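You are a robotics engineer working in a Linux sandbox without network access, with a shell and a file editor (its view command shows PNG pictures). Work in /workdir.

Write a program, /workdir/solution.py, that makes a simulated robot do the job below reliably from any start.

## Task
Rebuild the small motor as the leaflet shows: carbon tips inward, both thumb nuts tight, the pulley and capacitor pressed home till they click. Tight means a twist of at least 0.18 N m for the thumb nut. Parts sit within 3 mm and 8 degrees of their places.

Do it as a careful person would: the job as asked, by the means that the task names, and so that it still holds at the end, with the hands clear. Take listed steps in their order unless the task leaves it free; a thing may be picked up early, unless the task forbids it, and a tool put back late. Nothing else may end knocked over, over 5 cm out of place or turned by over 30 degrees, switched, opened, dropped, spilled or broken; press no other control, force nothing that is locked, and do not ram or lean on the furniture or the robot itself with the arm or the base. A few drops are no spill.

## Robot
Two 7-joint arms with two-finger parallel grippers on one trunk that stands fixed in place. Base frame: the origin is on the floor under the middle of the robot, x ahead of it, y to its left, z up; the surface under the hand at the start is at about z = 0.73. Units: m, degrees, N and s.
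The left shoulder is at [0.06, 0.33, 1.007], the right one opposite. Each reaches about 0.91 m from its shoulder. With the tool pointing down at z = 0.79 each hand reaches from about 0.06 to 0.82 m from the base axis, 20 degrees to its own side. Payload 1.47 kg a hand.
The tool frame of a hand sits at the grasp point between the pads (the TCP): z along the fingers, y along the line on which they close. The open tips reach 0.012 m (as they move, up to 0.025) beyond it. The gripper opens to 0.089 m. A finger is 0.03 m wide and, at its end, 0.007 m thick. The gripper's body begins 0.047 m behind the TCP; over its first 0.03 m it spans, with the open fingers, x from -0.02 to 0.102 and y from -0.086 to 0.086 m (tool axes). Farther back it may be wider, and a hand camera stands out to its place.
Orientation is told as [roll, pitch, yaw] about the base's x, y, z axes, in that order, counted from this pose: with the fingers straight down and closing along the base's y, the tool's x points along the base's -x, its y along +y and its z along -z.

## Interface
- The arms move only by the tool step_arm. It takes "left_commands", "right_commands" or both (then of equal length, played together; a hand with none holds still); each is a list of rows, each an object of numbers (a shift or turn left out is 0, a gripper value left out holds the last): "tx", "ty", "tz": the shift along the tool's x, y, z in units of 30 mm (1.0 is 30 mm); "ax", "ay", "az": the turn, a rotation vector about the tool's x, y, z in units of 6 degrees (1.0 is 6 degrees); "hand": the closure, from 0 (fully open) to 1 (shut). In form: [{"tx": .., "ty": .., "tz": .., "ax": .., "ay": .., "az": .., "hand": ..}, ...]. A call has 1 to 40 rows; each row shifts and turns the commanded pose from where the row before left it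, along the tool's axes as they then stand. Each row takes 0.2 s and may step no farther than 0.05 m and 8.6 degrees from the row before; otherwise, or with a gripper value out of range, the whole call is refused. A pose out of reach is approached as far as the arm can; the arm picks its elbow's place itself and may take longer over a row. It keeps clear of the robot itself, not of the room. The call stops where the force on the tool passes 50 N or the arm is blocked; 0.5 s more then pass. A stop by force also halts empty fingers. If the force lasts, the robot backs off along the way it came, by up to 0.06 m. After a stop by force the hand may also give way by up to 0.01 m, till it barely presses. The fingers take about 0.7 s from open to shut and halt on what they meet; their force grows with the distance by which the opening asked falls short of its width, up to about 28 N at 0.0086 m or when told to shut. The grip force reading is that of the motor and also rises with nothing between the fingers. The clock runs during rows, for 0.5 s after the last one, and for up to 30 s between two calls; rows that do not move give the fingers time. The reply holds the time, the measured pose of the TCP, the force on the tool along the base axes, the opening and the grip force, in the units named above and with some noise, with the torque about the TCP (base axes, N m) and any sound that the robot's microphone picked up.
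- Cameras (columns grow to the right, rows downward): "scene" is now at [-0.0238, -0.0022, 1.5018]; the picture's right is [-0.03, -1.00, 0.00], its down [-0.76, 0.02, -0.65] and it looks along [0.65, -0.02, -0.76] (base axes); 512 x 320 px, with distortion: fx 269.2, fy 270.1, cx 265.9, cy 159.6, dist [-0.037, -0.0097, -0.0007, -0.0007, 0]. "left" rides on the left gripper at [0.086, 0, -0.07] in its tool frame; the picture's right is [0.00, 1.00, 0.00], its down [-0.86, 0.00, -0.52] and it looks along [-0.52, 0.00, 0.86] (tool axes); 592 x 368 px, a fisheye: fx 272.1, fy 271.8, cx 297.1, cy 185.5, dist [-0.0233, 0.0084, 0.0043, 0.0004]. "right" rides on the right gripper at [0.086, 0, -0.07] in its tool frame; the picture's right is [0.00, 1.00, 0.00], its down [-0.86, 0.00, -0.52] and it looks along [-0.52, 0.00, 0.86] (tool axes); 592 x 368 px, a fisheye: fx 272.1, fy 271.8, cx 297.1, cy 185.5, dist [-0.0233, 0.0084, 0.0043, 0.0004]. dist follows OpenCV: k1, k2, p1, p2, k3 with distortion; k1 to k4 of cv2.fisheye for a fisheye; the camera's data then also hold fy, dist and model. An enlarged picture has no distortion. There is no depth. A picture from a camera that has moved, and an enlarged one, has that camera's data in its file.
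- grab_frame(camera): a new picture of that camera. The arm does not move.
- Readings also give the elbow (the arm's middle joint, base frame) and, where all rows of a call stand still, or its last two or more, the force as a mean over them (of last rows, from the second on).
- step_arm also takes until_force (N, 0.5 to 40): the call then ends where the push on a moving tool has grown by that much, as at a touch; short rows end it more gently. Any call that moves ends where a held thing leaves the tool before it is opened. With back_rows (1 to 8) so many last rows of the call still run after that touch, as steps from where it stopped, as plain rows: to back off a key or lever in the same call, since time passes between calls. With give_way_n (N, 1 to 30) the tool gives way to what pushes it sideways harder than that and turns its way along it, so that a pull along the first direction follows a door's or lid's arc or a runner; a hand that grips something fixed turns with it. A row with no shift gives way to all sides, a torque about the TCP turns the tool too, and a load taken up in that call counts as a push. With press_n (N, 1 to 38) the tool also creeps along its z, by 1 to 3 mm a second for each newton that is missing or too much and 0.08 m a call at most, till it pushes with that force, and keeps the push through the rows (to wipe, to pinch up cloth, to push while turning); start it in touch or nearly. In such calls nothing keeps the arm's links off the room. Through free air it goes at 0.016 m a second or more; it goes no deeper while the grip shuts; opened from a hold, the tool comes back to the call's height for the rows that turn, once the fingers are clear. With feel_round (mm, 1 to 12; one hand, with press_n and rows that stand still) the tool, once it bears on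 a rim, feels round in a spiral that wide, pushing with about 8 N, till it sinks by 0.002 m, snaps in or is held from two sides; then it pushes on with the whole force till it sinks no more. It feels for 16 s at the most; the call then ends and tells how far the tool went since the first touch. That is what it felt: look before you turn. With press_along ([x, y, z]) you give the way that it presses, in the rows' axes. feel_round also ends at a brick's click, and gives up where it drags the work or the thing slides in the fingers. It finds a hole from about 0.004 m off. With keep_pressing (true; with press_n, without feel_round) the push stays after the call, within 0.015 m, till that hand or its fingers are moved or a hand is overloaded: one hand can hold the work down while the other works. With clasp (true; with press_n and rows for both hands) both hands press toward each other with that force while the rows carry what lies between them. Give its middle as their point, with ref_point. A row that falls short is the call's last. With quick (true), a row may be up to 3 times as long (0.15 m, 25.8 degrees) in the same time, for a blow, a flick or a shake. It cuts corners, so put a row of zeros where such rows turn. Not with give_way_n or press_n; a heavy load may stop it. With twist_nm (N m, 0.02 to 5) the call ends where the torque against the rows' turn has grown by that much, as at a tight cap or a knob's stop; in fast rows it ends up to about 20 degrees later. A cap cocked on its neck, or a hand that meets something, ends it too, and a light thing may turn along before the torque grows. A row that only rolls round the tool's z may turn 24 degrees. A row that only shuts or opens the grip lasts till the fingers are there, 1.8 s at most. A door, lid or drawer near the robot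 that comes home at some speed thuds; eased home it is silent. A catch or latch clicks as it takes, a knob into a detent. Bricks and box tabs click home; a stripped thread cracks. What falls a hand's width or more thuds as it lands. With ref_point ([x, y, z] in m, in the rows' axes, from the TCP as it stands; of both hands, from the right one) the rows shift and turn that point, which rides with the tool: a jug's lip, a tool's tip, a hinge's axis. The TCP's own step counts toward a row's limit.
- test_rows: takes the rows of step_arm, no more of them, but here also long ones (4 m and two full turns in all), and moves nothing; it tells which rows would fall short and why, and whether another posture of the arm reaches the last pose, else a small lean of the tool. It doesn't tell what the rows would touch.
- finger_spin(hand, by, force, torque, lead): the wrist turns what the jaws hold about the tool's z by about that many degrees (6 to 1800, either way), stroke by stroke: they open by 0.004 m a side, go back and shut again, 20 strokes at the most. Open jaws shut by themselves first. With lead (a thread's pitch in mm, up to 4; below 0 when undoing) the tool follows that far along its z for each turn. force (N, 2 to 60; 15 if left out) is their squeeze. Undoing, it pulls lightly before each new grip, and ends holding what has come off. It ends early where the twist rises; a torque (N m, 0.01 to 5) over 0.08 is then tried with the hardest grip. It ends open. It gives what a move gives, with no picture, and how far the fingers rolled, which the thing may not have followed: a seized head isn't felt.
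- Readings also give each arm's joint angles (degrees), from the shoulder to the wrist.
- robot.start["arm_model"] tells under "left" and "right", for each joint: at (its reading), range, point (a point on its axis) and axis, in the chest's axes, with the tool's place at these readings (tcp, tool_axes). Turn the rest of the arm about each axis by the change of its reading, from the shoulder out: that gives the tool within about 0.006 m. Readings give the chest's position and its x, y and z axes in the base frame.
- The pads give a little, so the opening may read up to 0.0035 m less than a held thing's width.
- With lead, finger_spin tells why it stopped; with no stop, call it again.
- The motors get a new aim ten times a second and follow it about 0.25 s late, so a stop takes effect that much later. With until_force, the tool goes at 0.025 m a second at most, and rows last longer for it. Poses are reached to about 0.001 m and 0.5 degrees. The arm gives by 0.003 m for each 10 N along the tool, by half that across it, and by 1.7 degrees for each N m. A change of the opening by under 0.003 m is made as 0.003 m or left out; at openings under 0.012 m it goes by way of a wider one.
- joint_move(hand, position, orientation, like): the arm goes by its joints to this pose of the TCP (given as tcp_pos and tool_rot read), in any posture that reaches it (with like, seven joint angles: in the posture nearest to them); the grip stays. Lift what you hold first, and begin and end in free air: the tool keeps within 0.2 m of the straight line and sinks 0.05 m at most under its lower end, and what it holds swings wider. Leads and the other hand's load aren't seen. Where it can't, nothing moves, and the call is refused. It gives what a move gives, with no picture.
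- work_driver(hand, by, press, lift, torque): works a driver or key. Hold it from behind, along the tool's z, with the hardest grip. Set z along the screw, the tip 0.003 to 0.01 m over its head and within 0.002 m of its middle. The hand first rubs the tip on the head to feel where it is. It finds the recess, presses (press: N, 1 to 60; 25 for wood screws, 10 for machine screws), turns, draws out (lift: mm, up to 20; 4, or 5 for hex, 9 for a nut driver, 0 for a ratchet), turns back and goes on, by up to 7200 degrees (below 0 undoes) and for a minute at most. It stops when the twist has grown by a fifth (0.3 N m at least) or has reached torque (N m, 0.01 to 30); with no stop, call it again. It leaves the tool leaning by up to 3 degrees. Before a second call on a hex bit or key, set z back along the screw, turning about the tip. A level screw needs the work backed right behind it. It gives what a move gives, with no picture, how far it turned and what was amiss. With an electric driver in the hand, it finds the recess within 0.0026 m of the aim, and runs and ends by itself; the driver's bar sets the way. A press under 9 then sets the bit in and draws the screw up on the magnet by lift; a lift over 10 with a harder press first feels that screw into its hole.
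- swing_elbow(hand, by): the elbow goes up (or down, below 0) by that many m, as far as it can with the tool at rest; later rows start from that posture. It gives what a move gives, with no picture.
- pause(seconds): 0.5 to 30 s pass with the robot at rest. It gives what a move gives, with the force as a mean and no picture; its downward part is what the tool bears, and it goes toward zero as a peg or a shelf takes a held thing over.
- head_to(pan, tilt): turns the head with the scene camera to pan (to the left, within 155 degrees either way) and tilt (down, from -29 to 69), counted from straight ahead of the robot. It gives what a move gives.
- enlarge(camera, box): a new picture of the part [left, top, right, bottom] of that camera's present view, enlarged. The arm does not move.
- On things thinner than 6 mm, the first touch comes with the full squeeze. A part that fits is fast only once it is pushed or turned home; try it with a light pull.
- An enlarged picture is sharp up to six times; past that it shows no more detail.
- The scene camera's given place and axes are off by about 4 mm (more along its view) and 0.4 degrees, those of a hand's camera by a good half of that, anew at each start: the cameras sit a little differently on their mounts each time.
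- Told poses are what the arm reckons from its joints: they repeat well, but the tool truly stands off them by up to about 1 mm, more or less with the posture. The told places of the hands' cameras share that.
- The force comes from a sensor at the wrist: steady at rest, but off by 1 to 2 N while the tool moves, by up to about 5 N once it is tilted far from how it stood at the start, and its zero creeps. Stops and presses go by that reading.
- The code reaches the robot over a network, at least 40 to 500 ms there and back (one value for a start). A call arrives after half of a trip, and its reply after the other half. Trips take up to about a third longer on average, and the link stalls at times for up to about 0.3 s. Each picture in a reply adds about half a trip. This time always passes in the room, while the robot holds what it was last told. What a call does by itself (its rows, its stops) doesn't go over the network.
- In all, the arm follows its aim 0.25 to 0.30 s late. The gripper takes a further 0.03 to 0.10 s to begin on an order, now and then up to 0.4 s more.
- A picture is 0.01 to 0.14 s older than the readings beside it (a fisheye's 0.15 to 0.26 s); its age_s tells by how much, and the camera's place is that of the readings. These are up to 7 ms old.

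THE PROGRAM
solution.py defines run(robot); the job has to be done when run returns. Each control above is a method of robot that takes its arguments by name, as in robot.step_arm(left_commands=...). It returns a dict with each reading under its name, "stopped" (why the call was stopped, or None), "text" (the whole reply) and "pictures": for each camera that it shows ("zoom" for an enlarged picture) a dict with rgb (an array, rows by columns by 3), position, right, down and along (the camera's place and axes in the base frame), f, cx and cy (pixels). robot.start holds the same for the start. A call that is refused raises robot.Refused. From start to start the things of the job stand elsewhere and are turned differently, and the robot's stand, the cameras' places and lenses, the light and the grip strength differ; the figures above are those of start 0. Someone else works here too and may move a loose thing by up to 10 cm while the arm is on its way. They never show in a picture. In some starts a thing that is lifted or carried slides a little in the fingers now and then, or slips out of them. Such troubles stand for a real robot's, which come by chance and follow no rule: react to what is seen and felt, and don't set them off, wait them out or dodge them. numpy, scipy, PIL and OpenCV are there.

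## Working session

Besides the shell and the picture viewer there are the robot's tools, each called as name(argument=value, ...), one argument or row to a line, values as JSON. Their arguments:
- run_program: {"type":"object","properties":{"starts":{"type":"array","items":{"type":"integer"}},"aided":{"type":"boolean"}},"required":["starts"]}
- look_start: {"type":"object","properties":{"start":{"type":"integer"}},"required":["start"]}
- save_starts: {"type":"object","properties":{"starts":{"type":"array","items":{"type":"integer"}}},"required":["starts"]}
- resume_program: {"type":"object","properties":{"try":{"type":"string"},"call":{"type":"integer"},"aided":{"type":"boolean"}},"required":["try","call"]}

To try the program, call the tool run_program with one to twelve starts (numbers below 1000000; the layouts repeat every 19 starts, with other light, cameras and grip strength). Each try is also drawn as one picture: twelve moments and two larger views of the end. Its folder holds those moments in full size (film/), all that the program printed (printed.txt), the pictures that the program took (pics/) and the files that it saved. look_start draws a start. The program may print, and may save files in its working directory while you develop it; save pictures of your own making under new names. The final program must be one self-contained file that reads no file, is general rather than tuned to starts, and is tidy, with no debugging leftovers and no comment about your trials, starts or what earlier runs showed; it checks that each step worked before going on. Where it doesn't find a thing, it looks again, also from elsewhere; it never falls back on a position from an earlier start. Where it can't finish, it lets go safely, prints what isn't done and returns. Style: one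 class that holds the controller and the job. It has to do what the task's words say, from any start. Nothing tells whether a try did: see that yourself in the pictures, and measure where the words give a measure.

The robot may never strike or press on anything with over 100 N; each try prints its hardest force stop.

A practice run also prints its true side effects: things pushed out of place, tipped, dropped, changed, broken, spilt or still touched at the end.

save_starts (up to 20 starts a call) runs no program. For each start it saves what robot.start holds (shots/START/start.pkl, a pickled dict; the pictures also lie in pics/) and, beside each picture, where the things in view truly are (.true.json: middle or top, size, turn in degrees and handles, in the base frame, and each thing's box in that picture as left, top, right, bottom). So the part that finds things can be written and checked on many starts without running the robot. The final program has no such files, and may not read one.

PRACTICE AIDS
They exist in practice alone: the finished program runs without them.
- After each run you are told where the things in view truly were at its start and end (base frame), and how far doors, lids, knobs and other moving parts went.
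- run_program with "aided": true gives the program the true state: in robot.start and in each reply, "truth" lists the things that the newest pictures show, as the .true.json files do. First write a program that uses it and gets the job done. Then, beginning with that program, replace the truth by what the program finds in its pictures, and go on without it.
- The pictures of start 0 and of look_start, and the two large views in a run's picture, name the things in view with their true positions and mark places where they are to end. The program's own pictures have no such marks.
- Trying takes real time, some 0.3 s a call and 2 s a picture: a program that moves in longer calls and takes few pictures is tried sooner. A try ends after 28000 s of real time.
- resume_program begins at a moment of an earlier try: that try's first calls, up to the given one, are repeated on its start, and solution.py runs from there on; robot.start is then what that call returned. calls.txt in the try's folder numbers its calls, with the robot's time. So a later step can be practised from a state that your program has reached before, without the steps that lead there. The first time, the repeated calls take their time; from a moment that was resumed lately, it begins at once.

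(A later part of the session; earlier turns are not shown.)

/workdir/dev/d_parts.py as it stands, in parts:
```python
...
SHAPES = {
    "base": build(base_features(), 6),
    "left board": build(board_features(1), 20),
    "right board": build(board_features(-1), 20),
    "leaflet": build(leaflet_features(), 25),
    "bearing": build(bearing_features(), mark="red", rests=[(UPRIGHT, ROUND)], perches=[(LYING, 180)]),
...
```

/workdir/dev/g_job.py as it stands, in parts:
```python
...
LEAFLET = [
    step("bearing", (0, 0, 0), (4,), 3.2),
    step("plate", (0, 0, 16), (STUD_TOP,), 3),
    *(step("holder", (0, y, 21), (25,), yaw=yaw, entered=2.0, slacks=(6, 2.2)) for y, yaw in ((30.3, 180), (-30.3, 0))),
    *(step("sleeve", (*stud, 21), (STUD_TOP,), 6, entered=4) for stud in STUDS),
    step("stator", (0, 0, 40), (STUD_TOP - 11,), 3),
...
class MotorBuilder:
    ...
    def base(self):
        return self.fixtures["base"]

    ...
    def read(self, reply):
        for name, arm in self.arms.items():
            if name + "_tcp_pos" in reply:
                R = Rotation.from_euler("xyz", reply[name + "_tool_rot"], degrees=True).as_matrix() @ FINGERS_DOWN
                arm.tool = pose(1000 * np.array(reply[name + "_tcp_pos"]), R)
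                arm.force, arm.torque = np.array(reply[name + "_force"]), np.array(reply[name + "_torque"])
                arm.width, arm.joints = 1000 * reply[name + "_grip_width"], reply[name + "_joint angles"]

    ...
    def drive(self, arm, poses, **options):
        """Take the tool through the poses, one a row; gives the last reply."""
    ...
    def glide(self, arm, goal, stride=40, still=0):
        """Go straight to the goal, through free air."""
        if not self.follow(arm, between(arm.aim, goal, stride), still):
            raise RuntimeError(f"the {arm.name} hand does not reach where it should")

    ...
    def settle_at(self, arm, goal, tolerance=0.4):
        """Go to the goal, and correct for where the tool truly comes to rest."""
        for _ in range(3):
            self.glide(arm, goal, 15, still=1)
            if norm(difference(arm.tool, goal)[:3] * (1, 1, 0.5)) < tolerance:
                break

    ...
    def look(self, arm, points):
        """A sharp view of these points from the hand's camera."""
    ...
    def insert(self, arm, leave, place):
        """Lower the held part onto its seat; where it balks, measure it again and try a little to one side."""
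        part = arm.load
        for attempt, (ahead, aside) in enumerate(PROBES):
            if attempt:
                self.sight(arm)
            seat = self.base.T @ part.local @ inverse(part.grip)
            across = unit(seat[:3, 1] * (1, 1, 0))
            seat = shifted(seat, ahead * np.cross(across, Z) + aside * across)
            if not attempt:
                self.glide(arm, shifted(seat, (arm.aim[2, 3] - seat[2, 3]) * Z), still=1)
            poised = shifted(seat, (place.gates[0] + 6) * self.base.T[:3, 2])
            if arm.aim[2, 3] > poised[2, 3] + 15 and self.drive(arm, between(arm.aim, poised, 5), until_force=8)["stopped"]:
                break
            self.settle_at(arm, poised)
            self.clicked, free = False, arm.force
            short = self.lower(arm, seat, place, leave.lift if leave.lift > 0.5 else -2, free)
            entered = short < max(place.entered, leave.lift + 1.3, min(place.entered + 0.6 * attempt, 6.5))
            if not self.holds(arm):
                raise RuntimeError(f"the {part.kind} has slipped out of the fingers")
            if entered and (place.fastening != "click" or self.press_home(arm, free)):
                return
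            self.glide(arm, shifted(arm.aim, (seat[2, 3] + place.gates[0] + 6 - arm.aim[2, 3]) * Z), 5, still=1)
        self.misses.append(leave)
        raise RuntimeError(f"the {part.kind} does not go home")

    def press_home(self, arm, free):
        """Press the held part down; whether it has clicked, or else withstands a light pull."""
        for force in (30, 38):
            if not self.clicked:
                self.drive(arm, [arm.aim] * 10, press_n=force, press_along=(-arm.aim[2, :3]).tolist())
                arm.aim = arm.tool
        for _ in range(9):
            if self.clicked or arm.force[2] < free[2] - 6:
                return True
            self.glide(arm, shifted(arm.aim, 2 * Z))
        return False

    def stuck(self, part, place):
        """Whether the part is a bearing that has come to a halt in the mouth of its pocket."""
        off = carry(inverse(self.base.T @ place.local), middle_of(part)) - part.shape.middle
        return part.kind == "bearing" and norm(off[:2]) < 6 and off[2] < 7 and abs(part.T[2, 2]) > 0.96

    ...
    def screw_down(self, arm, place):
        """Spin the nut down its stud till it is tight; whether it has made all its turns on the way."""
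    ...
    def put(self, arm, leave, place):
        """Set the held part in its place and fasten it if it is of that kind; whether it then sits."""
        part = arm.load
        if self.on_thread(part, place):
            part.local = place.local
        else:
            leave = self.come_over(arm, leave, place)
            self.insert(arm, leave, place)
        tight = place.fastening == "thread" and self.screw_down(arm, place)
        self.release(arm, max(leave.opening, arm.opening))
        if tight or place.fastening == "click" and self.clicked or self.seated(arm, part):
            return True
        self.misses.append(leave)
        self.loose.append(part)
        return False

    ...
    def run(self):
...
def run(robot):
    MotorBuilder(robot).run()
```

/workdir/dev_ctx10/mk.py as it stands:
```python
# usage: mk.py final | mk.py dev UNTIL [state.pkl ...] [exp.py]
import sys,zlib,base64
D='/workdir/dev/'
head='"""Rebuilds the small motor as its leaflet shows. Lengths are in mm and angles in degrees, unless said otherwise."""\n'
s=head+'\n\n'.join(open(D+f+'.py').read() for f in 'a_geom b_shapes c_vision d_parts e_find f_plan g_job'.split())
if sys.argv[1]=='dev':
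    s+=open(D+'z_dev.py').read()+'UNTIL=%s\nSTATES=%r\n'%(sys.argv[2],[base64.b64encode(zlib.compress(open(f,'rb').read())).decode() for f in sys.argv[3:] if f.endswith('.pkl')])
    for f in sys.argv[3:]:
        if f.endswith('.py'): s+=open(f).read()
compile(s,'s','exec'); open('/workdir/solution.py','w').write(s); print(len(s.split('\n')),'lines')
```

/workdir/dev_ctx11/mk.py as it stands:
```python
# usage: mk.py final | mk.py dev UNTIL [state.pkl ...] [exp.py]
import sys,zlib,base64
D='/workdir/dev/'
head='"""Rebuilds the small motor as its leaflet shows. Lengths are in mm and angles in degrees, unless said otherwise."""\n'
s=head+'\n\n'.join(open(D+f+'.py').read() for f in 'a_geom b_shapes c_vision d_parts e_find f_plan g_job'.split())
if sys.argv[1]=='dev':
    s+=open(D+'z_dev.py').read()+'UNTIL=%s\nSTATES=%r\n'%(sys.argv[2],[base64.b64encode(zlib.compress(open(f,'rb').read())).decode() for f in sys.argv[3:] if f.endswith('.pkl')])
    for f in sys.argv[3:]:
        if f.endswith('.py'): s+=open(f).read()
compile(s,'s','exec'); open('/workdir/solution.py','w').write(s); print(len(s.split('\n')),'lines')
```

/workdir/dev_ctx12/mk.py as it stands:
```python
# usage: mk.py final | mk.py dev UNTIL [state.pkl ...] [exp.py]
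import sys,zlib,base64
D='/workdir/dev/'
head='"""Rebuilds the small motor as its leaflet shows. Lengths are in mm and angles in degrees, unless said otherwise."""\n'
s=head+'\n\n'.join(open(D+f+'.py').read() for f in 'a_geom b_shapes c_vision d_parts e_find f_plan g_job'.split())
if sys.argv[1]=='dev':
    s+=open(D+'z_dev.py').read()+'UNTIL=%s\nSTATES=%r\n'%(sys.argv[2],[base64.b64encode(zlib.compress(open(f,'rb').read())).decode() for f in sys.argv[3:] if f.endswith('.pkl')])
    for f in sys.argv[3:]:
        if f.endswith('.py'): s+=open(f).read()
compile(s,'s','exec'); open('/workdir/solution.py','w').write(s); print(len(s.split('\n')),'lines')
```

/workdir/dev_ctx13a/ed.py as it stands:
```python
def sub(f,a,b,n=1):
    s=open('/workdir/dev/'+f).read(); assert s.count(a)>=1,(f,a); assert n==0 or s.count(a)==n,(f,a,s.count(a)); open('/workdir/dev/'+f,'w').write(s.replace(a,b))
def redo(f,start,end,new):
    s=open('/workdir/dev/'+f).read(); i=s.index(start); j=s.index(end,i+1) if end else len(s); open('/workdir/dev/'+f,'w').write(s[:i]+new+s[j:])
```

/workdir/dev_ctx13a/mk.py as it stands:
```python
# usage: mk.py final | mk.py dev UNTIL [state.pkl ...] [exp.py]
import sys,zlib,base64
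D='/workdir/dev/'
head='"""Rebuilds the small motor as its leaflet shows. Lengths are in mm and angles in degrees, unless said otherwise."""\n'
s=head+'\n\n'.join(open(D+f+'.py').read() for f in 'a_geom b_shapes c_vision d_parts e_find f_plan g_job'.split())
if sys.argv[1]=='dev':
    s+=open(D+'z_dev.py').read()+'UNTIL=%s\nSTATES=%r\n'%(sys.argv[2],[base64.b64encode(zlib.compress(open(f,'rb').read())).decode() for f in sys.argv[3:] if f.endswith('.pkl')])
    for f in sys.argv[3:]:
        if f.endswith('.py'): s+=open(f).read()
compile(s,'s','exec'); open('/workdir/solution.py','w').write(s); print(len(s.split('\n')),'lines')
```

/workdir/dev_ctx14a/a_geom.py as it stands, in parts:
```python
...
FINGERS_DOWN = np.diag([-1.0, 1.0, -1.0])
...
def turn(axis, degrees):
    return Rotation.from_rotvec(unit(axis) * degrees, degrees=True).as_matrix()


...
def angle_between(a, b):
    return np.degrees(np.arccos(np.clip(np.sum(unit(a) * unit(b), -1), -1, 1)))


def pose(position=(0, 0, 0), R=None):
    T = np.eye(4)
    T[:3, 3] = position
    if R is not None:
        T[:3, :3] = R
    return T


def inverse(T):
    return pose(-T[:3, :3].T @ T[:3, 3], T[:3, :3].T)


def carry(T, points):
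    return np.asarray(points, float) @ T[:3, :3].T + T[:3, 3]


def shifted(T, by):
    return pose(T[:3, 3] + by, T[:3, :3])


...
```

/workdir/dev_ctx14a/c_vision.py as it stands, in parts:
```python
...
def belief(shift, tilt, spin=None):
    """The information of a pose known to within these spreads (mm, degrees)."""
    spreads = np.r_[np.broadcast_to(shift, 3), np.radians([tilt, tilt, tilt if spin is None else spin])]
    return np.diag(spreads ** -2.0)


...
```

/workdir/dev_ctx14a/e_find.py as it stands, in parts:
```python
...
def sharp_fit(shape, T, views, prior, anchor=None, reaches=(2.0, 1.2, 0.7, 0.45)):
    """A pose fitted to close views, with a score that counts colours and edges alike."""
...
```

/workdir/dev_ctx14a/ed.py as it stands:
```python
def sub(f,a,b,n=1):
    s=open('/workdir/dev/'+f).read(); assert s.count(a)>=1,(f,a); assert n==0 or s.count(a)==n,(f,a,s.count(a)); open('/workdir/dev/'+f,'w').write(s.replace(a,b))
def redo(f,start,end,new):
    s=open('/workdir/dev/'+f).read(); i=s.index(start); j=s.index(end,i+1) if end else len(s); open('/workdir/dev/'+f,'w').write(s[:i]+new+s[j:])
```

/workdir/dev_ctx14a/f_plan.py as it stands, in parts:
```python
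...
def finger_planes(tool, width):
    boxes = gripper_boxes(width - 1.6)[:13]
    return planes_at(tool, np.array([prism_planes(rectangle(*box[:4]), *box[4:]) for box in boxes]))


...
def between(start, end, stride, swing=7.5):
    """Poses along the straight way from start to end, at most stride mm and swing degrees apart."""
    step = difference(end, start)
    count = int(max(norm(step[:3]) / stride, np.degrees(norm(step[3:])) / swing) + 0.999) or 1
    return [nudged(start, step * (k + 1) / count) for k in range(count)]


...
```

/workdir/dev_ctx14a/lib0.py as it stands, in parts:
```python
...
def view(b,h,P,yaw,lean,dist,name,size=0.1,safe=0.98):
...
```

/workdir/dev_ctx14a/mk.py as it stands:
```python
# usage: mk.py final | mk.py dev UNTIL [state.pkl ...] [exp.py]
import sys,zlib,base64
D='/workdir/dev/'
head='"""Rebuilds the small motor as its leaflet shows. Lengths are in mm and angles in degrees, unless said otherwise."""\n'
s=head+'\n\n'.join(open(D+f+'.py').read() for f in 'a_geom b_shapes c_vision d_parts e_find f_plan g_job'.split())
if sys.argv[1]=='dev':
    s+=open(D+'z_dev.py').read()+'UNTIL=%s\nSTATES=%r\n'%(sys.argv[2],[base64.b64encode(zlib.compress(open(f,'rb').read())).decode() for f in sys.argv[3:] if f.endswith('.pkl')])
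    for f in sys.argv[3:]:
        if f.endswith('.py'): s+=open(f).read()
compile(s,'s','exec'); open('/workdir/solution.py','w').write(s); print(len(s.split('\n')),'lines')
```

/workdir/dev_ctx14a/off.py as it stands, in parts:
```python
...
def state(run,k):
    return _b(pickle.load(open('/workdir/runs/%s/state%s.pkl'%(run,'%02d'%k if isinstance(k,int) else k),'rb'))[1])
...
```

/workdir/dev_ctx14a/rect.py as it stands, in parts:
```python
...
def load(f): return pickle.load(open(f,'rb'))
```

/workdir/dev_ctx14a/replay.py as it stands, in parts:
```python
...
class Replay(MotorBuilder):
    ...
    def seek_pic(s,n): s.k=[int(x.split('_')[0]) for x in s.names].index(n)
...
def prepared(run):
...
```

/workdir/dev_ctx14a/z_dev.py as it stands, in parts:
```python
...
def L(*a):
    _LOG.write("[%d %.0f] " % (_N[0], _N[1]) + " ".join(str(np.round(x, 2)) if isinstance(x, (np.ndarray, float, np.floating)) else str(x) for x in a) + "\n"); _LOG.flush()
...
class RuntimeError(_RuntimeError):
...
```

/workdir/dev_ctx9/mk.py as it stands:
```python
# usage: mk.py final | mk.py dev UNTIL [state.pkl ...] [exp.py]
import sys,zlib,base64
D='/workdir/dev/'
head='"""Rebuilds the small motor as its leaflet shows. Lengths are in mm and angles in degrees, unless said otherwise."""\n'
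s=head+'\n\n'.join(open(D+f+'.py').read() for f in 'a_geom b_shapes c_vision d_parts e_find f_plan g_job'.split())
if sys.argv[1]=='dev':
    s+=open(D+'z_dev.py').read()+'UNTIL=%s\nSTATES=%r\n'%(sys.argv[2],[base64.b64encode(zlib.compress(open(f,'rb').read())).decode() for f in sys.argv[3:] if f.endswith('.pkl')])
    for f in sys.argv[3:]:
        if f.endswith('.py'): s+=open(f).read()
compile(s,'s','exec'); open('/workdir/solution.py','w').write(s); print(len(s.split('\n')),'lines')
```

```bash
cd /workdir; cat > /tmp/p.py <<'E'
exec(open('/workdir/dev/replay.py').read())
b=prepared('040_start225'); sh=SHAPES['pulley']; arm=b.arms['right']; arm.width=27.5
for n in (727,746,763,888):
    b.seek_pic(n); view=b.look(arm,[b.base.T[:3,3]]); view.fingers=view.blockers=finger_planes(arm.tool,27.5)
    res=[]
    for dz in (18,24,30,36):
      for tilt in (-40,-20,0,20,40):
        T=arm.tool@pose((0,0,dz-10),turn(Y,tilt)@FINGERS_DOWN)@pose(-sh.middle)
        f=sharp_fit(sh,T,[view],belief(6,15),reaches=(4,2.5,1.5,0.8,0.5)); res.append(f)
    res.sort(key=lambda f:-f.score)
    for f in res[:3]:
        G=inverse(arm.tool)@f.T
        print(n,'sc%.2f sup%.2f'%(f.score,f.support),'in tool: middle',carry(G,sh.middle),'axis',G[:3,2],'| base frame foot',(inverse(b.base.T)@f.T)[:3,3],'tilt %.0f'%angle_between(f.T[:3,2],Z))
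E
python /tmp/p.py; grep -B6 -A30 "'press_n': 30" runs/035_start1037/log.txt | cut -c1-200 | sed -n 1,110p | grep -v "view\|fit "
```

```text
727 sc1.24 sup1.00 in tool: middle [ 1.37  0.11 24.57] axis [-0.02 -0.02 -1.  ] | base frame foot [ 15.63 -18.12 150.31] tilt 2
727 sc1.24 sup1.00 in tool: middle [ 1.37  0.11 24.57] axis [-0.02 -0.02 -1.  ] | base frame foot [ 15.62 -18.12 150.31] tilt 1
727 sc1.23 sup0.99 in tool: middle [ 1.38  0.11 24.57] axis [-0.02 -0.02 -1.  ] | base frame foot [ 15.62 -18.12 150.31] tilt 1
746 sc0.79 sup0.76 in tool: middle [-0.92  0.05  9.2 ] axis [ 0.05  0.02 -1.  ] | base frame foot [  0.18  -0.95 135.44] tilt 3
746 sc0.79 sup0.75 in tool: middle [-0.14 -0.    8.46] axis [-0.03 -0.01 -1.  ] | base frame foot [ -0.73   0.3  136.19] tilt 2
746 sc0.77 sup0.69 in tool: middle [-1.68 -0.12  9.45] axis [-0.02 -0.02 -1.  ] | base frame foot [  0.46  -0.88 135.18] tilt 2
763 sc0.60 sup0.49 in tool: middle [ 1.26  0.19 23.06] axis [ 0.48  0.06 -0.88] | base frame foot [  2.98  -7.62 119.34] tilt 12
763 sc0.59 sup0.53 in tool: middle [-0.31 -0.21 23.08] axis [ 0.61  0.08 -0.79] | base frame foot [  4.62 -10.2  119.29] tilt 21
763 sc0.58 sup0.42 in tool: middle [-1.87 -0.19 31.63] axis [ 0.43 -0.05 -0.9 ] | base frame foot [  3.3   -7.15 110.13] tilt 8
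888 sc1.17 sup1.00 in tool: middle [-0.25 -0.02 22.58] axis [ 0.05  0.01 -1.  ] | base frame foot [  7.68 -25.65 149.29] tilt 3
888 sc1.17 sup1.00 in tool: middle [-0.24 -0.02 22.57] axis [ 0.05  0.01 -1.  ] | base frame foot [  7.68 -25.64 149.29] tilt 3
888 sc1.17 sup0.99 in tool: middle [-0.25 -0.02 22.58] axis [ 0.05  0.01 -1.  ] | base frame foot [  7.68 -25.65 149.29] tilt 3
[435 1258]   step_a l 2  [495.5 -60.4 788.6] F [ 1.1 -0.8 -1.6] M [ 0.09 -0.15  0.11] w24.5 
[436 1259]   step_a l 2  [495.5 -60.5 788.5] F [ 1.2 -0.8 -1.7] M [ 0.1  -0.16  0.13] w24.5 
[436 1259]      off [ 0.3  0.4 -0.5] [ 0.3  0.  -0.2]
[437 1261]   step_a l 12 {'until_force': 6} [494.7 -60.8 780.6] F [ 1.6 -0.7 -0.6] M [ 0.1  -0.17  0.11] w24.5  stopped in row 9 (left hand): FORCE
[437 1261]      off [-0.5  0.1  8.6] [0.1 0.1 0.1]
[437 1261]     SHORT 6.6 gate 9.0 end -2.0 dF [0.4 0.1 1.1]
[438 1264]   step_a l 10 {'press_n': 30, 'press_along': [-0.9677091704819711, 0.003519437837762998, 0.25204478753269494]} [495.9 -60.8 771.3] F [-8.6  6.7 27.8] M [ 0.44 -0.6   0.31] w24.5  heard: sna
[438 1264]      off [ 1.2  0.  -9.3] [ 0.  -1.8  0.9]
[439 1267]   step_a l 1  [497.  -60.3 770.8] F [ 2.4 -0.4 -3.1] M [ 0.06 -0.12  0.27] w29.5 
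[439 1267]      off [ 1.1  0.5 -0.5] [ 0.1  1.8 -0.3]
[440 1268]   step_a l 9  [495.9 -60.9 806.6] F [ 1.2 -0.6 -1.3] M [ 0.08 -0.13  0.09] w28.5  heard: pop stopped in row 3 (left hand): the held thing left the tool; the commanded pose is now the measur
[440 1268]      off [   0.    -0.1 -133.7] [ 0.1  1.9 -0.7]
[440 1268] !!!! SETBACK the left hand was stopped: stopped in row 3 (left hand): the held thing left the tool; the commanded pose is now the measured one
[440 1268] ==== STEP 17 capacitor call 440 recover
[441 1275]   step_a l 28  [ 329.9  579.9 1008.7] F [ 1.2 -0.8 -0.9] M [ 0.12  0.18 -0.02] w28.5 
[441 1275]      off [-0.1 -0.1 -1.3] [ 0.   0.  -0.1]
[442 1277]   joint_ l 0 {'position': [0.33, 0.58, 1.01], 'orientation': [0.0, 0.0, -137.20175216791546], 'like': [-42.79824783208455, -20.886160630784005, 0.0, 129.87977287338128, 0.0, 71.006387757402
[448 1277] PARTS 1s capacitor 1.20 [470 -79 750] up-1.0;
[448 1277] ==== STEP 17 capacitor call 448 
[449 1284]   step_a r 15  [ 548.4 -277.3  931.6] F [-0.5 -0.2  0.6] M [ 0.04 -0.01 -0.02] w34.1 
[450 1284]     note capacitor sc1.19 [470.1 -78.2 750.2] z[ 0. -0. -1.] 
[450 1284]     spots [587. 233. 739.] [417.   3. 730.] [ 552. -492.  730.]
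[450 1284]     plan capacitor 11.7 left w 24 [-18.   0.  10.] yaw-210 lean60 roll0 c2.8 l0.0 | yaw-225 lean-30 roll0 c9.0 l0.4 STAGE
[451 1295]   step_a r 13  [ 329.2 -580.5 1010.1] F [-0.3  0.1 -0.1] M [ 0.01 -0.03  0.01] w34.1 
[451 1295]      off [-0.8 -0.5  0.1] [-0.2  0.1 -0. ]
[452 1301]   step_a l 24  [455.5 -69.6 805.3] F [ 1.1 -0.7 -0.9] M [ 0.   -0.03 -0.03] w33.2 
[453 1301]     note capacitor sc1.32 [470.5 -78.1 750.2] z[-0. -0. -1.] 
[453 1301]     plan capacitor 10.2 left w 24 [-18.   0.  10.] yaw-210 lean60 roll0 c1.3 l0.0 | yaw-225 lean-30 roll0 c9.0 l0.4 STAGE
[454 1303]   step_a l 2  [455.4 -69.5 805.5] F [ 1.  -0.6 -0.9] M [ 0.   -0.03 -0.04] w33.2 
--
[478 1368]   step_a l 2  [495.9 -60.3 929.4] F [ 1.  -0.5 -1.7] M [0.1  0.02 0.02] w24.8 
[479 1374]   step_a l 27 {'until_force': 8} [496.1 -60.4 795.1] F [ 1.1 -0.5 -1.6] M [0.1  0.05 0.02] w24.8 
[480 1375]   step_a l 2  [496.1 -60.4 795.3] F [ 1.1 -0.4 -1.6] M [0.08 0.06 0.01] w24.8 
[481 1378]   step_a l 12 {'until_force': 6} [496.3 -60.2 786.1] F [ 1.   0.1 -0.3] M [0.12 0.01 0.01] w24.8  stopped in row 10 (left hand): FORCE
[481 1378]      off [0.3 0.3 8. ] [ 0.1 -0.1 -0.2]
[481 1378]     SHORT 6.0 gate 9.0 end -2.0 dF [-0.1  0.5  1.3]
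[482 1380]   step_a l 10 {'press_n': 30, 'press_along': [0.4984877397538303, 0.0030260343635249223, 0.8668914675039479]} [497.6 -60.3 775. ] F [-9.1  7.9 28.3] M [ 0.53 -0.2   0.13] w24.8  heard: snap
[482 1380]      off [  1.3  -0.1 -11.1] [ 0.1 -1.1  0.5]
[483 1382]   step_a l 1  [497.4 -60.2 775.2] F [ 0.9 -0.5 -1. ] M [0.08 0.03 0.02] w28.8 
[484 1384]   step_a l 9  [498.9 -60.2 915.6] F [ 1.  -0.5 -1.3] M [0.09 0.03 0.01] w28.5 
[484 1384]      off [  1.3   0.1 -16.1] [-0.   1.  -0.1]
[484 1384] ==== STEP 18 pulley call 484 
[484 1384]     plan pulley 1.1 right w 30 [ 1.  0. 31.] yaw-165 lean-15 roll0 c0.3 l0.0 | yaw-90 lean-15 roll-0 c0.4 l0.0 
[484 1384]     plan pulley 1.1 right w 30 [ 1.  0. 31.] yaw-165 lean-15 roll0 c0.3 l0.0 | yaw-90 lean-15 roll-0 c0.4 l0.0 
[485 1394]   step_a l 40  [ 333.9  580.5 1004.4] F [ 0.9 -0.6 -0.5] M [ 0.08  0.14 -0.03] w28.8 [  80   32 -132  130   24   75  -21]
[485 1394]      off [ 3.9  0.5 -5.6] [-0.1  0.4 -0.3]
[486 1398]   joint_ l 0 {'position': [0.33, 0.58, 1.01], 'orientation': [0.0, 0.0, -137.20175216791546], 'like': [-42.79824783208455, -20.886160630784005, 0.0, 129.87977287338128, 0.0, 71.006387757402
[487 1402]   step_a r 18  [ 389.9 -616.3  931.5] F [-0.2 -0.1  0.3] M [0.05 0.02 0.  ] w34.1 
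[488 1402]     note pulley sc0.96 [ 392.8 -404.5  742.6] z[-0.02  0.06  1.  ] 
[488 1402]     plan pulley 1.5 right w 30 [ 5.  0. 32.] yaw-159 lean-15 roll4 c0.6 l0.0 | yaw-90 lean-15 roll-0 c0.4 l0.0 
[489 1409]   step_a r 18  [ 388.2 -404.7  799.4] F [-0.1 -0.1 -0.7] M [0.   0.01 0.  ] w39.1 
[489 1409]      off [ 0.2  0.  -0.6] [-0.3  0.1 -0.2]
[490 1409]     note pulley sc1.22 [ 391.6 -403.7  739.8] z[ 0. -0.  1.] 
[490 1409]     plan pulley 1.2 right w 30 [ 1.  0. 31.] yaw-153 lean-15 roll-0 c0.4 l0.0 | yaw-90 lean-15 roll-0 c0.4 l0.0 
[491 1411]   step_a r 2  [ 390.6 -404.8  799.4] F [-0.5 -0.1 -0.6] M [ 0.01 -0.05  0.  ] w39.1 
[492 1414]   step_a r 10 {'until_force': 6} [ 390.6 -404.7  761.1] F [-0.5  0.1 -0.3] M [-0.02 -0.06  0.01] w39.1 
[493 1415]   step_a r 1  [ 390.5 -404.8  761.2] F [-0.4 -0.4 -0.4] M [ 0.04 -0.05  0.  ] w27.6 
[494 1419]   step_a r 19  [553.7 -25.6 925.6] F [-0.3 -0.1 -0.4] M [ 0.02 -0.03  0.01] w27.6 
--
[497 1422]   step_a r 2  [555.1  -3.9 925.3] F [-0.1 -0.4 -0.4] M [0.06 0.   0.01] w27.6 
[498 1422]   step_a r 2  [554.8  -3.4 922.7] F [-0.4 -0.3 -0.5] M [ 0.03 -0.04  0.02] w27.6 
[498 1422]      off [-0.3  0.1 -0.4] [-0.1  0.1 -0.4]
[499 1426]   step_a r 12 {'until_force': 6} [555.5  -2.9 902.7] F [-1.2 -0.8  4.8] M [ 0.11 -0.02  0.02] w27.6 
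[499 1426]      off [0.4 0.6 4.1] [ 0.  -0.   0.2]
[499 1426]     SHORT 2.1 gate 16.5 end -2.0 dF [-0.8 -0.5  5.3]
[500 1428]   step_a r 10 {'press_n': 30, 'press_along': [0.2645901064927654, -0.0033672554060896693, 0.9643550887184437]} [555.9  -0.7 892. ] F [-8.1 -6.3 29.7] M [0.04 0.44 0.04] w27.6  heard: snap
[500 1428]      off [ 0.8  2.8 -6.6] [ 0.5 -0.1  0.2]
[501 1430]   step_a r 1  [555.9  -0.7 892.1] F [-0.3 -0.3 -0.1] M [ 0.05 -0.04  0.01] w34.4 
[501 1430]      off [0.  0.  0.1] [ 0.   0.4 -0. ]
[502 1432]   step_a r 4  [554.9  -2.5 910.3] F [-0.4  0.1 -0.2] M [-0.01 -0.04  0.01] w34.4 
[502 1432]      off [ -1.   -1.8 -19.6] [-0.3  0.1 -0. ]
[503 1438]   step_a r 27  [ 329.  -579.6 1011.5] F [-0.1 -0.1 -0.1] M [ 0.03  0.   -0.01] w34.4 
[503 1438]      off [-1.   0.4  1.5] [-0.   0.  -0.1]
```

```bash
cd /workdir; cat > /tmp/x_press.py <<'E'
def experiment(b):
    arm = b.arms["left"]; b.head = None
    P = lambda tag, r=None: print(tag, "z %.1f aim %.1f" % (arm.tool[2, 3], arm.aim[2, 3]), "F", np.round(arm.force, 1), r and r["stopped"])
    arm.opening = 20
    top = pose((400, 60, 800), arm.tool[:3, :3])
    b.glide(arm, top, 30, still=2); P("top")
    def touch():
        b.settle_at(arm, shifted(top, -35 * Z))
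        r = b.drive(arm, between(arm.aim, shifted(top, -52 * Z), 1.5), until_force=6); P("touch", r)
        for force in (30, 38):
            r = b.drive(arm, [arm.aim] * 10, press_n=force, press_along=(-arm.aim[2, :3]).tolist()); arm.aim = arm.tool; P("press", r)
        print(r["text"][-300:].replace("\n", " | "))
    touch()
    b.drive(arm, [arm.aim] * 3); P("still")
    for k in range(9):
        b.glide(arm, shifted(arm.aim, 4 * Z)); P("up4")
    b.settle_at(arm, top); b.settle_at(arm, top); P("top")
    touch()
    for k in range(3):
        r = b.drive(arm, between(arm.aim, shifted(arm.aim, 40 * Z), 4), until_force=6); P("pull", r)
    b.settle_at(arm, top); b.settle_at(arm, top); P("top")
    touch()
    r = b.drive(arm, between(arm.aim, shifted(arm.aim, -3 * Z), 1), until_force=1); P("poke", r)
    for k in range(3):
        b.glide(arm, shifted(arm.aim, 4 * Z)); P("up4")
    b.settle_at(arm, top); b.settle_at(arm, top); P("top")
    touch()
    r = b.drive(arm, [arm.aim] * 5, press_n=1, press_along=(-arm.aim[2, :3]).tolist()); arm.aim = arm.tool; P("press 1", r)
    for k in range(3):
        b.glide(arm, shifted(arm.aim, 4 * Z)); P("up4")
    b.settle_at(arm, top)
E
python dev/mk.py dev 19 /tmp/x_press.py
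```

```text
2417 lines
```

View /workdir/start0/pics/000_scene.png

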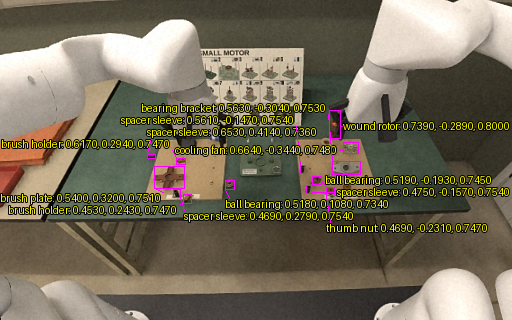

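```bash
cd /workdir; sed -i 's/(400, 60, 800)/(460, 20, 800)/' /tmp/x_press.py; python dev/mk.py dev 19 /tmp/x_press.py
```

```text
2417 lines
```

run_program(
  starts=[0],
  aided=true,
)

```text
start 0: the program ran to its end; ended at 19 s after 9 calls; force stops 0; side effects: none; picture: runs/042_start0/film.png
truly, at the start (base frame, m): ball bearing middle [0.518, 0.108, 0.734], turned -177.0 degrees; ball bearing middle [0.519, -0.193, 0.745], turned -19.0 degrees; brush plate middle [0.54, 0.32, 0.751], turned -90.0 degrees; brush holder middle [0.453, 0.243, 0.747], turned -115.0 degrees; brush holder middle [0.617, 0.294, 0.747], turned -164.0 degrees; spacer sleeve middle [0.653, 0.414, 0.736], turned 0.0 degrees; spacer sleeve middle [0.469, 0.279, 0.754], turned 172.0 degrees; spacer sleeve middle [0.475, -0.157, 0.754], turned -131.0 degrees; spacer sleeve middle [0.561, -0.147, 0.754], turned -105.0 degrees; small stator middle [0.721, 0.29, 0.762], turned -169.0 degrees; wound rotor middle [0.739, -0.289, 0.8], turned -25.0 degrees; cooling fan middle [0.664, -0.344, 0.748], turned -91.0 degrees; bearing bracket middle [0.563, -0.304, 0.753], turned 91.0 degrees; washer middle [0.529, -0.241, 0.748], turned -91.0 degrees; washer middle [0.528, -0.291, 0.748], turned -91.0 degrees; thumb nut middle [0.469, -0.231, 0.747], turned 105.0 degrees
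truly, at the end (base frame, m): ball bearing middle [0.518, 0.108, 0.734], turned -177.0 degrees; ball bearing middle [0.519, -0.193, 0.745], turned -19.0 degrees; brush plate middle [0.54, 0.32, 0.751], turned -90.0 degrees; brush holder middle [0.453, 0.243, 0.747], turned -115.0 degrees; brush holder middle [0.617, 0.294, 0.747], turned -164.0 degrees; spacer sleeve middle [0.653, 0.414, 0.736], turned 0.0 degrees; spacer sleeve middle [0.469, 0.279, 0.754], turned 172.0 degrees; spacer sleeve middle [0.475, -0.157, 0.754], turned -131.0 degrees; spacer sleeve middle [0.561, -0.147, 0.754], turned -105.0 degrees; small stator middle [0.721, 0.29, 0.762], turned -169.0 degrees; wound rotor middle [0.739, -0.289, 0.8], turned -25.0 degrees; cooling fan middle [0.664, -0.344, 0.748], turned -91.0 degrees; bearing bracket middle [0.563, -0.304, 0.753], turned 91.0 degrees; washer middle [0.529, -0.241, 0.748], turned -91.0 degrees; washer middle [0.528, -0.291, 0.748], turned -91.0 degrees; thumb nut middle [0.469, -0.231, 0.747], turned 105.0 degrees
top z 799.7 aim 799.8 F [-0.1  0.1  0.1] None
touch z 755.0 aim 755.0 F [-0.5  0.1  0.6] stopped in row 10 (left hand): the force on the tool changed by as much as was asked; the commanded pose now lies on the row's line, as far along as the tool got
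press z 754.1 aim 754.1 F [-9.9  3.4 28.7] None
press z 754.6 aim 754.6 F [-13.4   6.5  38.6] None
s: [77.9, -37.1, -43.5, 119.8, -24.7, 88.9, -138.8] | right_elbow: [0.0649, -0.4808, 1.2639] | left joints allow a turn about the tool's z of: [70.0, -360.0] | chest position: [-0.0008, -0.0, 1.0071] | chest axes: [[1.0, 0.0, 0.0009], [0.0, 1.0, -0.0001], [-0.0009, 0.0001, 1.0]] | head pan, tilt: [-1.7, 49.6]
still z 754.6 aim 754.6 F [-13.2   6.6  38.6] None
[9] the left hand was stopped: stopped in row 1 (left hand): the held thing left the tool; the commanded pose is now the measured one
~~~~~~~~~~^^^
  File "solution.py", line 2401, in experiment
    b.glide(arm, shifted(arm.aim, 4 * Z)); P("up4")
    ~~~~~~~^^^^^^^^^^^^^^^^^^^^^^^^^^^^^^
  File "solution.py", line 1450, in glide
    if not self.follow(arm, between(arm.aim, goal, stride), still):
           ~~~~~~~~~~~^^^^^^^^^^^^^^^^^^^^^^^^^^^^^^^^^^^^^^^^^^^^
  File "solution.py", line 1457, in follow
    raise RuntimeError(f"the {arm.name} hand was stopped: {stopped}")
<run_path>.RuntimeError: the left hand was stopped: stopped in row 1 (left hand): the held thing left the tool; the commanded pose is now the measured one

built 0 t 19.0 calls 9 cpu 1
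```

```bash
cd /workdir; sed -i 's/arm.opening = 20/arm.opening = 0/; s/b.glide(arm, shifted(arm.aim, 4 \* Z)); P("up4")/P("up4", b.drive(arm, [shifted(arm.aim, 4 * Z)]))/; /print(r\["text"\]/d; s/r and r\["stopped"\]/r and (r["stopped"] or "")[:60]/' /tmp/x_press.py; python dev/mk.py dev 19 /tmp/x_press.py
```

```text
2416 lines
```

run_program(
  starts=[0],
  aided=true,
)

```text
start 0: the program ran to its end; ended at 98 s after 63 calls; force stops 0; side effects: none; picture: runs/043_start0/film.png
truly, at the start (base frame, m): ball bearing middle [0.518, 0.108, 0.734], turned -177.0 degrees; ball bearing middle [0.519, -0.193, 0.745], turned -19.0 degrees; brush plate middle [0.54, 0.32, 0.751], turned -90.0 degrees; brush holder middle [0.453, 0.243, 0.747], turned -115.0 degrees; brush holder middle [0.617, 0.294, 0.747], turned -164.0 degrees; spacer sleeve middle [0.653, 0.414, 0.736], turned 0.0 degrees; spacer sleeve middle [0.469, 0.279, 0.754], turned 172.0 degrees; spacer sleeve middle [0.475, -0.157, 0.754], turned -131.0 degrees; spacer sleeve middle [0.561, -0.147, 0.754], turned -105.0 degrees; small stator middle [0.721, 0.29, 0.762], turned -169.0 degrees; wound rotor middle [0.739, -0.289, 0.8], turned -25.0 degrees; cooling fan middle [0.664, -0.344, 0.748], turned -91.0 degrees; bearing bracket middle [0.563, -0.304, 0.753], turned 91.0 degrees; washer middle [0.529, -0.241, 0.748], turned -91.0 degrees; washer middle [0.528, -0.291, 0.748], turned -91.0 degrees; thumb nut middle [0.469, -0.231, 0.747], turned 105.0 degrees
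truly, at the end (base frame, m): ball bearing middle [0.518, 0.108, 0.734], turned -177.0 degrees; ball bearing middle [0.519, -0.193, 0.745], turned -19.0 degrees; brush plate middle [0.54, 0.32, 0.751], turned -90.0 degrees; brush holder middle [0.453, 0.243, 0.747], turned -115.0 degrees; brush holder middle [0.617, 0.294, 0.747], turned -164.0 degrees; spacer sleeve middle [0.653, 0.414, 0.736], turned 0.0 degrees; spacer sleeve middle [0.469, 0.279, 0.754], turned 172.0 degrees; spacer sleeve middle [0.475, -0.157, 0.754], turned -131.0 degrees; spacer sleeve middle [0.561, -0.147, 0.754], turned -105.0 degrees; small stator middle [0.721, 0.29, 0.762], turned -169.0 degrees; wound rotor middle [0.739, -0.289, 0.8], turned -25.0 degrees; cooling fan middle [0.664, -0.344, 0.748], turned -91.0 degrees; bearing bracket middle [0.563, -0.304, 0.753], turned 91.0 degrees; washer middle [0.529, -0.241, 0.748], turned -91.0 degrees; washer middle [0.528, -0.291, 0.748], turned -91.0 degrees; thumb nut middle [0.469, -0.231, 0.747], turned 105.0 degrees
top z 799.7 aim 799.8 F [-0.3 -0.4  0. ] None
touch z 754.2 aim 754.2 F [ 0.  -0.1  0.5] stopped in row 10 (left hand): the force on the tool changed
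press z 754.1 aim 754.1 F [-12.2   9.3  30. ] 
press z 754.1 aim 754.1 F [-14.8  11.4  36.4] 
still z 754.1 aim 754.1 F [-14.7  11.4  36.3] None
up4 z 754.2 aim 758.1 F [-9.5  8.5 27.9] 
up4 z 754.3 aim 762.1 F [-6.3  5.9 19.7] 
up4 z 754.3 aim 766.1 F [-3.   3.4 11.2] 
up4 z 754.3 aim 770.1 F [0.9 0.2 2.3] 
up4 z 756.5 aim 774.1 F [-0.2 -0.1  0.3] 
up4 z 760.4 aim 778.1 F [0.  0.  0.2] 
up4 z 764.7 aim 782.1 F [ 0.  -0.4 -0.2] 
up4 z 768.7 aim 786.1 F [-0.5 -0.2 -0.1] 
up4 z 773.1 aim 790.1 F [-0.2 -0.2  0.1] 
top z 800.0 aim 800.0 F [-0.2  0.  -0.2] None
touch z 754.4 aim 754.4 F [-0.2  0.   0.3] stopped in row 11 (left hand): the force on the tool changed
press z 754.2 aim 754.2 F [-12.1   9.5  30. ] 
press z 754.2 aim 754.2 F [-15.5  12.2  38.2] 
pull z 754.4 aim 754.4 F [-0.9  0.3  1.8] stopped in row 2 (left hand): the force on the tool changed 
pull z 794.4 aim 794.4 F [ 0.  -0.3  0.1] 
pull z 834.6 aim 834.4 F [-0.3 -0.6  0.2] 
top z 800.1 aim 800.1 F [-0.5  0.1  0.2] None
touch z 754.3 aim 754.3 F [-0.3 -0.3  0.4] stopped in row 11 (left hand): the force on the tool changed
press z 754.1 aim 754.1 F [-12.2   8.8  30. ] 
press z 754.1 aim 754.1 F [-15.6  11.3  38.4] 
poke z 754.3 aim 754.3 F [0.4 0.2 0.5] stopped in row 3 (left hand): the force on the tool changed 
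up4 z 757.3 aim 758.3 F [-0.4 -0.2  0. ] 
up4 z 762.0 aim 762.3 F [-0.1 -0.4 -0.1] 
up4 z 766.0 aim 766.3 F [-0.1 -0.2  0.1] 
top z 800.6 aim 800.4 F [ 0.  -0.1  0.3] None
touch z 754.2 aim 754.2 F [-0.5  0.3  0.7] stopped in row 11 (left hand): the force on the tool changed
press z 754.0 aim 754.0 F [-12.3   9.1  29.9] 
press z 754.0 aim 754.0 F [-15.6  11.8  38.2] 
press 1 z 755.2 aim 755.2 F [-0.2  0.  -0.1] 
up4 z 758.4 aim 759.2 F [-0.4 -0.2 -0.2] 
up4 z 763.0 aim 763.2 F [ 0.   0.1 -0.2] 
up4 z 766.7 aim 767.2 F [ 0.   0.2 -0.2] 
built 0 t 98.3 calls 63 cpu 1
```

```bash
cd /workdir; python - <<'E'
exec(open('dev/ed.py').read())
sub('g_job.py','''            if entered and (place.fastening != "click" or self.press_home(arm, free)):
                return
''','''            if entered:
                return
''')
redo('g_job.py','    def press_home(self, arm, free):','    def stuck(self','''    def press_home(self, arm, leave):
        """Press the held part down till it clicks; if no click is heard, it has to withstand a light pull."""
        part, touched = arm.load, arm.tool @ arm.load.grip
        for force in (30, 38):
            if not self.clicked:
                self.drive(arm, [arm.aim] * 10, press_n=force, press_along=(-arm.aim[2, :3]).tolist())
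                arm.aim = arm.tool
        if self.clicked:
            return
        part.grip = inverse(arm.tool) @ touched     # the pads may have slid along it
        for _ in ("take the push off", "pull"):
            resists = self.drive(arm, between(arm.aim, shifted(arm.aim, 10 * Z), 1), until_force=6)["stopped"]
        if not resists:
            self.misses.append(leave)
            raise RuntimeError(f"the {part.kind} does not click home")

''')
sub('g_job.py','''        tight = place.fastening == "thread" and self.screw_down(arm, place)
''','''        if place.fastening == "click":
            self.press_home(arm, leave)
        tight = place.fastening == "thread" and self.screw_down(arm, place)
''')
E
cat > /tmp/x_click.py <<'E'
def experiment(b):
    import builtins
    place = LEAFLET[17]; b.to_do = lambda: [] if b.built else [place]
    mode = ("weak", "offset", "deaf")[int(abs(b.robot.start["right_tcp_pos"][0]) * 1e4) % 3] if MODE is None else MODE
    modes = ["weak", "offset", "deaf"]; state = {"mode": None}
    _ins = b.insert
    def insert(arm, leave, place):
        state["mode"] = modes.pop(0) if modes else None; L("#### MODE", state["mode"]); part = arm.load; keep = part.local
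        if state["mode"] == "offset": part.local = shifted(part.local, np.array([3.0, -5.0, 0]))
        _ins(arm, leave, place); part.local = keep
    b.insert = insert
    _c = b.call
    def call(control, **a):
        if state["mode"] == "weak" and "press_n" in a: a["press_n"] = a["press_n"] / 8
        r = _c(control, **a)
        if state["mode"] == "deaf": b.clicked = False
        return r
    b.call = call
    b.run()
MODE = None
E
python dev/mk.py dev 19 /tmp/x_click.py
```

```text
2412 lines
```

run_program(
  starts=[0,212],
  aided=true,
)

```text
start 0: the program crashed; ended at 26 s after 7 calls; force stops 0; side effects: none; picture: runs/044_start0/film.png
truly, at the start (base frame, m): ball bearing middle [0.518, 0.108, 0.734], turned -177.0 degrees; ball bearing middle [0.519, -0.193, 0.745], turned -19.0 degrees; brush plate middle [0.54, 0.32, 0.751], turned -90.0 degrees; brush holder middle [0.453, 0.243, 0.747], turned -115.0 degrees; brush holder middle [0.617, 0.294, 0.747], turned -164.0 degrees; spacer sleeve middle [0.653, 0.414, 0.736], turned 0.0 degrees; spacer sleeve middle [0.469, 0.279, 0.754], turned 172.0 degrees; spacer sleeve middle [0.475, -0.157, 0.754], turned -131.0 degrees; spacer sleeve middle [0.561, -0.147, 0.754], turned -105.0 degrees; small stator middle [0.721, 0.29, 0.762], turned -169.0 degrees; wound rotor middle [0.739, -0.289, 0.8], turned -25.0 degrees; cooling fan middle [0.664, -0.344, 0.748], turned -91.0 degrees; bearing bracket middle [0.563, -0.304, 0.753], turned 91.0 degrees; washer middle [0.529, -0.241, 0.748], turned -91.0 degrees; washer middle [0.528, -0.291, 0.748], turned -91.0 degrees; thumb nut middle [0.469, -0.231, 0.747], turned 105.0 degrees
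truly, at the end (base frame, m): ball bearing middle [0.518, 0.108, 0.734], turned -177.0 degrees; ball bearing middle [0.519, -0.193, 0.745], turned -19.0 degrees; brush plate middle [0.54, 0.32, 0.751], turned -90.0 degrees; brush holder middle [0.453, 0.243, 0.747], turned -115.0 degrees; brush holder middle [0.617, 0.294, 0.747], turned -164.0 degrees; spacer sleeve middle [0.653, 0.414, 0.736], turned 0.0 degrees; spacer sleeve middle [0.469, 0.279, 0.754], turned 172.0 degrees; spacer sleeve middle [0.475, -0.157, 0.754], turned -131.0 degrees; spacer sleeve middle [0.561, -0.147, 0.754], turned -105.0 degrees; small stator middle [0.721, 0.29, 0.762], turned -169.0 degrees; wound rotor middle [0.739, -0.289, 0.8], turned -25.0 degrees; cooling fan middle [0.664, -0.344, 0.748], turned -91.0 degrees; bearing bracket middle [0.563, -0.304, 0.753], turned 91.0 degrees; washer middle [0.529, -0.241, 0.748], turned -91.0 degrees; washer middle [0.528, -0.291, 0.748], turned -91.0 degrees; thumb nut middle [0.469, -0.231, 0.747], turned 105.0 degrees
ile "solution.py", line 1593, in find_fixtures
    view = self.zoom("scene", (0, 0, 512, 320), self.head_mount)
  File "solution.py", line 2298, in zoom
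    pickle.dump((_slim(v), st, sys._getframe(2).f_code.co_name, camera), open("v%03d.pkl" % v.n, "wb")); L("  view", camera, np.round(box), sys._getframe(2).f_code.co_name)
    ~~~~~~~~~~~^^^^^^^^^^^^^^^^^^^^^^^^^^^^^^^^^^^^^^^^^^^^^^^^^^^^^^^^^^^^^^^^^^^^^^^^^^^^^^^^^^^^^^^^
AttributeError: Can't get local object 'experiment.<locals>.<lambda>'

^^
  File "solution.py", line 2160, in prepare
    self.find_fixtures()
    ~~~~~~~~~~~~~~~~~~^^
  File "solution.py", line 1593, in find_fixtures
    view = self.zoom("scene", (0, 0, 512, 320), self.head_mount)
  File "solution.py", line 2298, in zoom
    pickle.dump((_slim(v), st, sys._getframe(2).f_code.co_name, camera), open("v%03d.pkl" % v.n, "wb")); L("  view", camera, np.round(box), sys._getframe(2).f_code.co_name)
    ~~~~~~~~~~~^^^^^^^^^^^^^^^^^^^^^^^^^^^^^^^^^^^^^^^^^^^^^^^^^^^^^^^^^^^^^^^^^^^^^^^^^^^^^^^^^^^^^^^^
AttributeError: Can't get local object 'experiment.<locals>.<lambda>'

Traceback (most recent call last):
  File "solution.py", line 2388, in run
    pickle.dump((_N[0], _state(b)), open("state_end.pkl", "wb"))
    ~~~~~~~~~~~^^^^^^^^^^^^^^^^^^^^^^^^^^^^^^^^^^^^^^^^^^^^^^^^^
AttributeError: Can't get local object 'experiment.<locals>.<lambda>'

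start 212: the program crashed; ended at 28 s after 7 calls; force stops 0; side effects: none; picture: runs/044_start212/film.png
truly, at the start (base frame, m): ball bearing middle [0.515, 0.069, 0.739], turned -121.0 degrees; ball bearing middle [0.676, -0.244, 0.743], turned -153.0 degrees; brush plate middle [0.59, 0.27, 0.751], turned -90.0 degrees; brush holder middle [0.651, 0.185, 0.747], turned -89.0 degrees; brush holder middle [0.487, 0.215, 0.736], turned -25.0 degrees; spacer sleeve middle [0.519, 0.186, 0.754], turned -3.0 degrees; spacer sleeve middle [0.656, 0.066, 0.745], turned -80.0 degrees; spacer sleeve middle [0.637, -0.298, 0.754], turned 88.0 degrees; spacer sleeve middle [0.512, -0.457, 0.736], turned 1.0 degrees; small stator middle [0.786, 0.325, 0.758], turned 120.0 degrees; wound rotor middle [0.781, -0.452, 0.8], turned -53.0 degrees; cooling fan middle [0.73, -0.385, 0.748], turned -90.0 degrees; bearing bracket middle [0.65, -0.397, 0.751], turned 110.0 degrees; washer middle [0.593, -0.285, 0.748], turned -90.0 degrees; washer middle [0.593, -0.335, 0.748], turned -90.0 degrees; thumb nut middle [0.527, -0.295, 0.747], turned -173.0 degrees
truly, at the end (base frame, m): ball bearing middle [0.515, 0.069, 0.739], turned -121.0 degrees; ball bearing middle [0.676, -0.244, 0.743], turned -153.0 degrees; brush plate middle [0.59, 0.27, 0.751], turned -90.0 degrees; brush holder middle [0.651, 0.185, 0.747], turned -89.0 degrees; brush holder middle [0.487, 0.215, 0.736], turned -25.0 degrees; spacer sleeve middle [0.519, 0.186, 0.754], turned -3.0 degrees; spacer sleeve middle [0.656, 0.066, 0.745], turned -80.0 degrees; spacer sleeve middle [0.637, -0.298, 0.754], turned 88.0 degrees; spacer sleeve middle [0.512, -0.457, 0.736],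 turned 1.0 degrees; small stator middle [0.786, 0.325, 0.758], turned 120.0 degrees; wound rotor middle [0.781, -0.452, 0.8], turned -53.0 degrees; cooling fan middle [0.73, -0.385, 0.748], turned -90.0 degrees; bearing bracket middle [0.65, -0.397, 0.751], turned 110.0 degrees; washer middle [0.593, -0.285, 0.748], turned -90.0 degrees; washer middle [0.593, -0.335, 0.748], turned -90.0 degrees; thumb nut middle [0.527, -0.295, 0.747], turned -173.0 degrees
ile "solution.py", line 1593, in find_fixtures
    view = self.zoom("scene", (0, 0, 512, 320), self.head_mount)
  File "solution.py", line 2298, in zoom
    pickle.dump((_slim(v), st, sys._getframe(2).f_code.co_name, camera), open("v%03d.pkl" % v.n, "wb")); L("  view", camera, np.round(box), sys._getframe(2).f_code.co_name)
    ~~~~~~~~~~~^^^^^^^^^^^^^^^^^^^^^^^^^^^^^^^^^^^^^^^^^^^^^^^^^^^^^^^^^^^^^^^^^^^^^^^^^^^^^^^^^^^^^^^^
AttributeError: Can't get local object 'experiment.<locals>.<lambda>'

^^
  File "solution.py", line 2160, in prepare
    self.find_fixtures()
    ~~~~~~~~~~~~~~~~~~^^
  File "solution.py", line 1593, in find_fixtures
    view = self.zoom("scene", (0, 0, 512, 320), self.head_mount)
  File "solution.py", line 2298, in zoom
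    pickle.dump((_slim(v), st, sys._getframe(2).f_code.co_name, camera), open("v%03d.pkl" % v.n, "wb")); L("  view", camera, np.round(box), sys._getframe(2).f_code.co_name)
    ~~~~~~~~~~~^^^^^^^^^^^^^^^^^^^^^^^^^^^^^^^^^^^^^^^^^^^^^^^^^^^^^^^^^^^^^^^^^^^^^^^^^^^^^^^^^^^^^^^^
AttributeError: Can't get local object 'experiment.<locals>.<lambda>'

Traceback (most recent call last):
  File "solution.py", line 2388, in run
    pickle.dump((_N[0], _state(b)), open("state_end.pkl", "wb"))
    ~~~~~~~~~~~^^^^^^^^^^^^^^^^^^^^^^^^^^^^^^^^^^^^^^^^^^^^^^^^^
AttributeError: Can't get local object 'experiment.<locals>.<lambda>'
```

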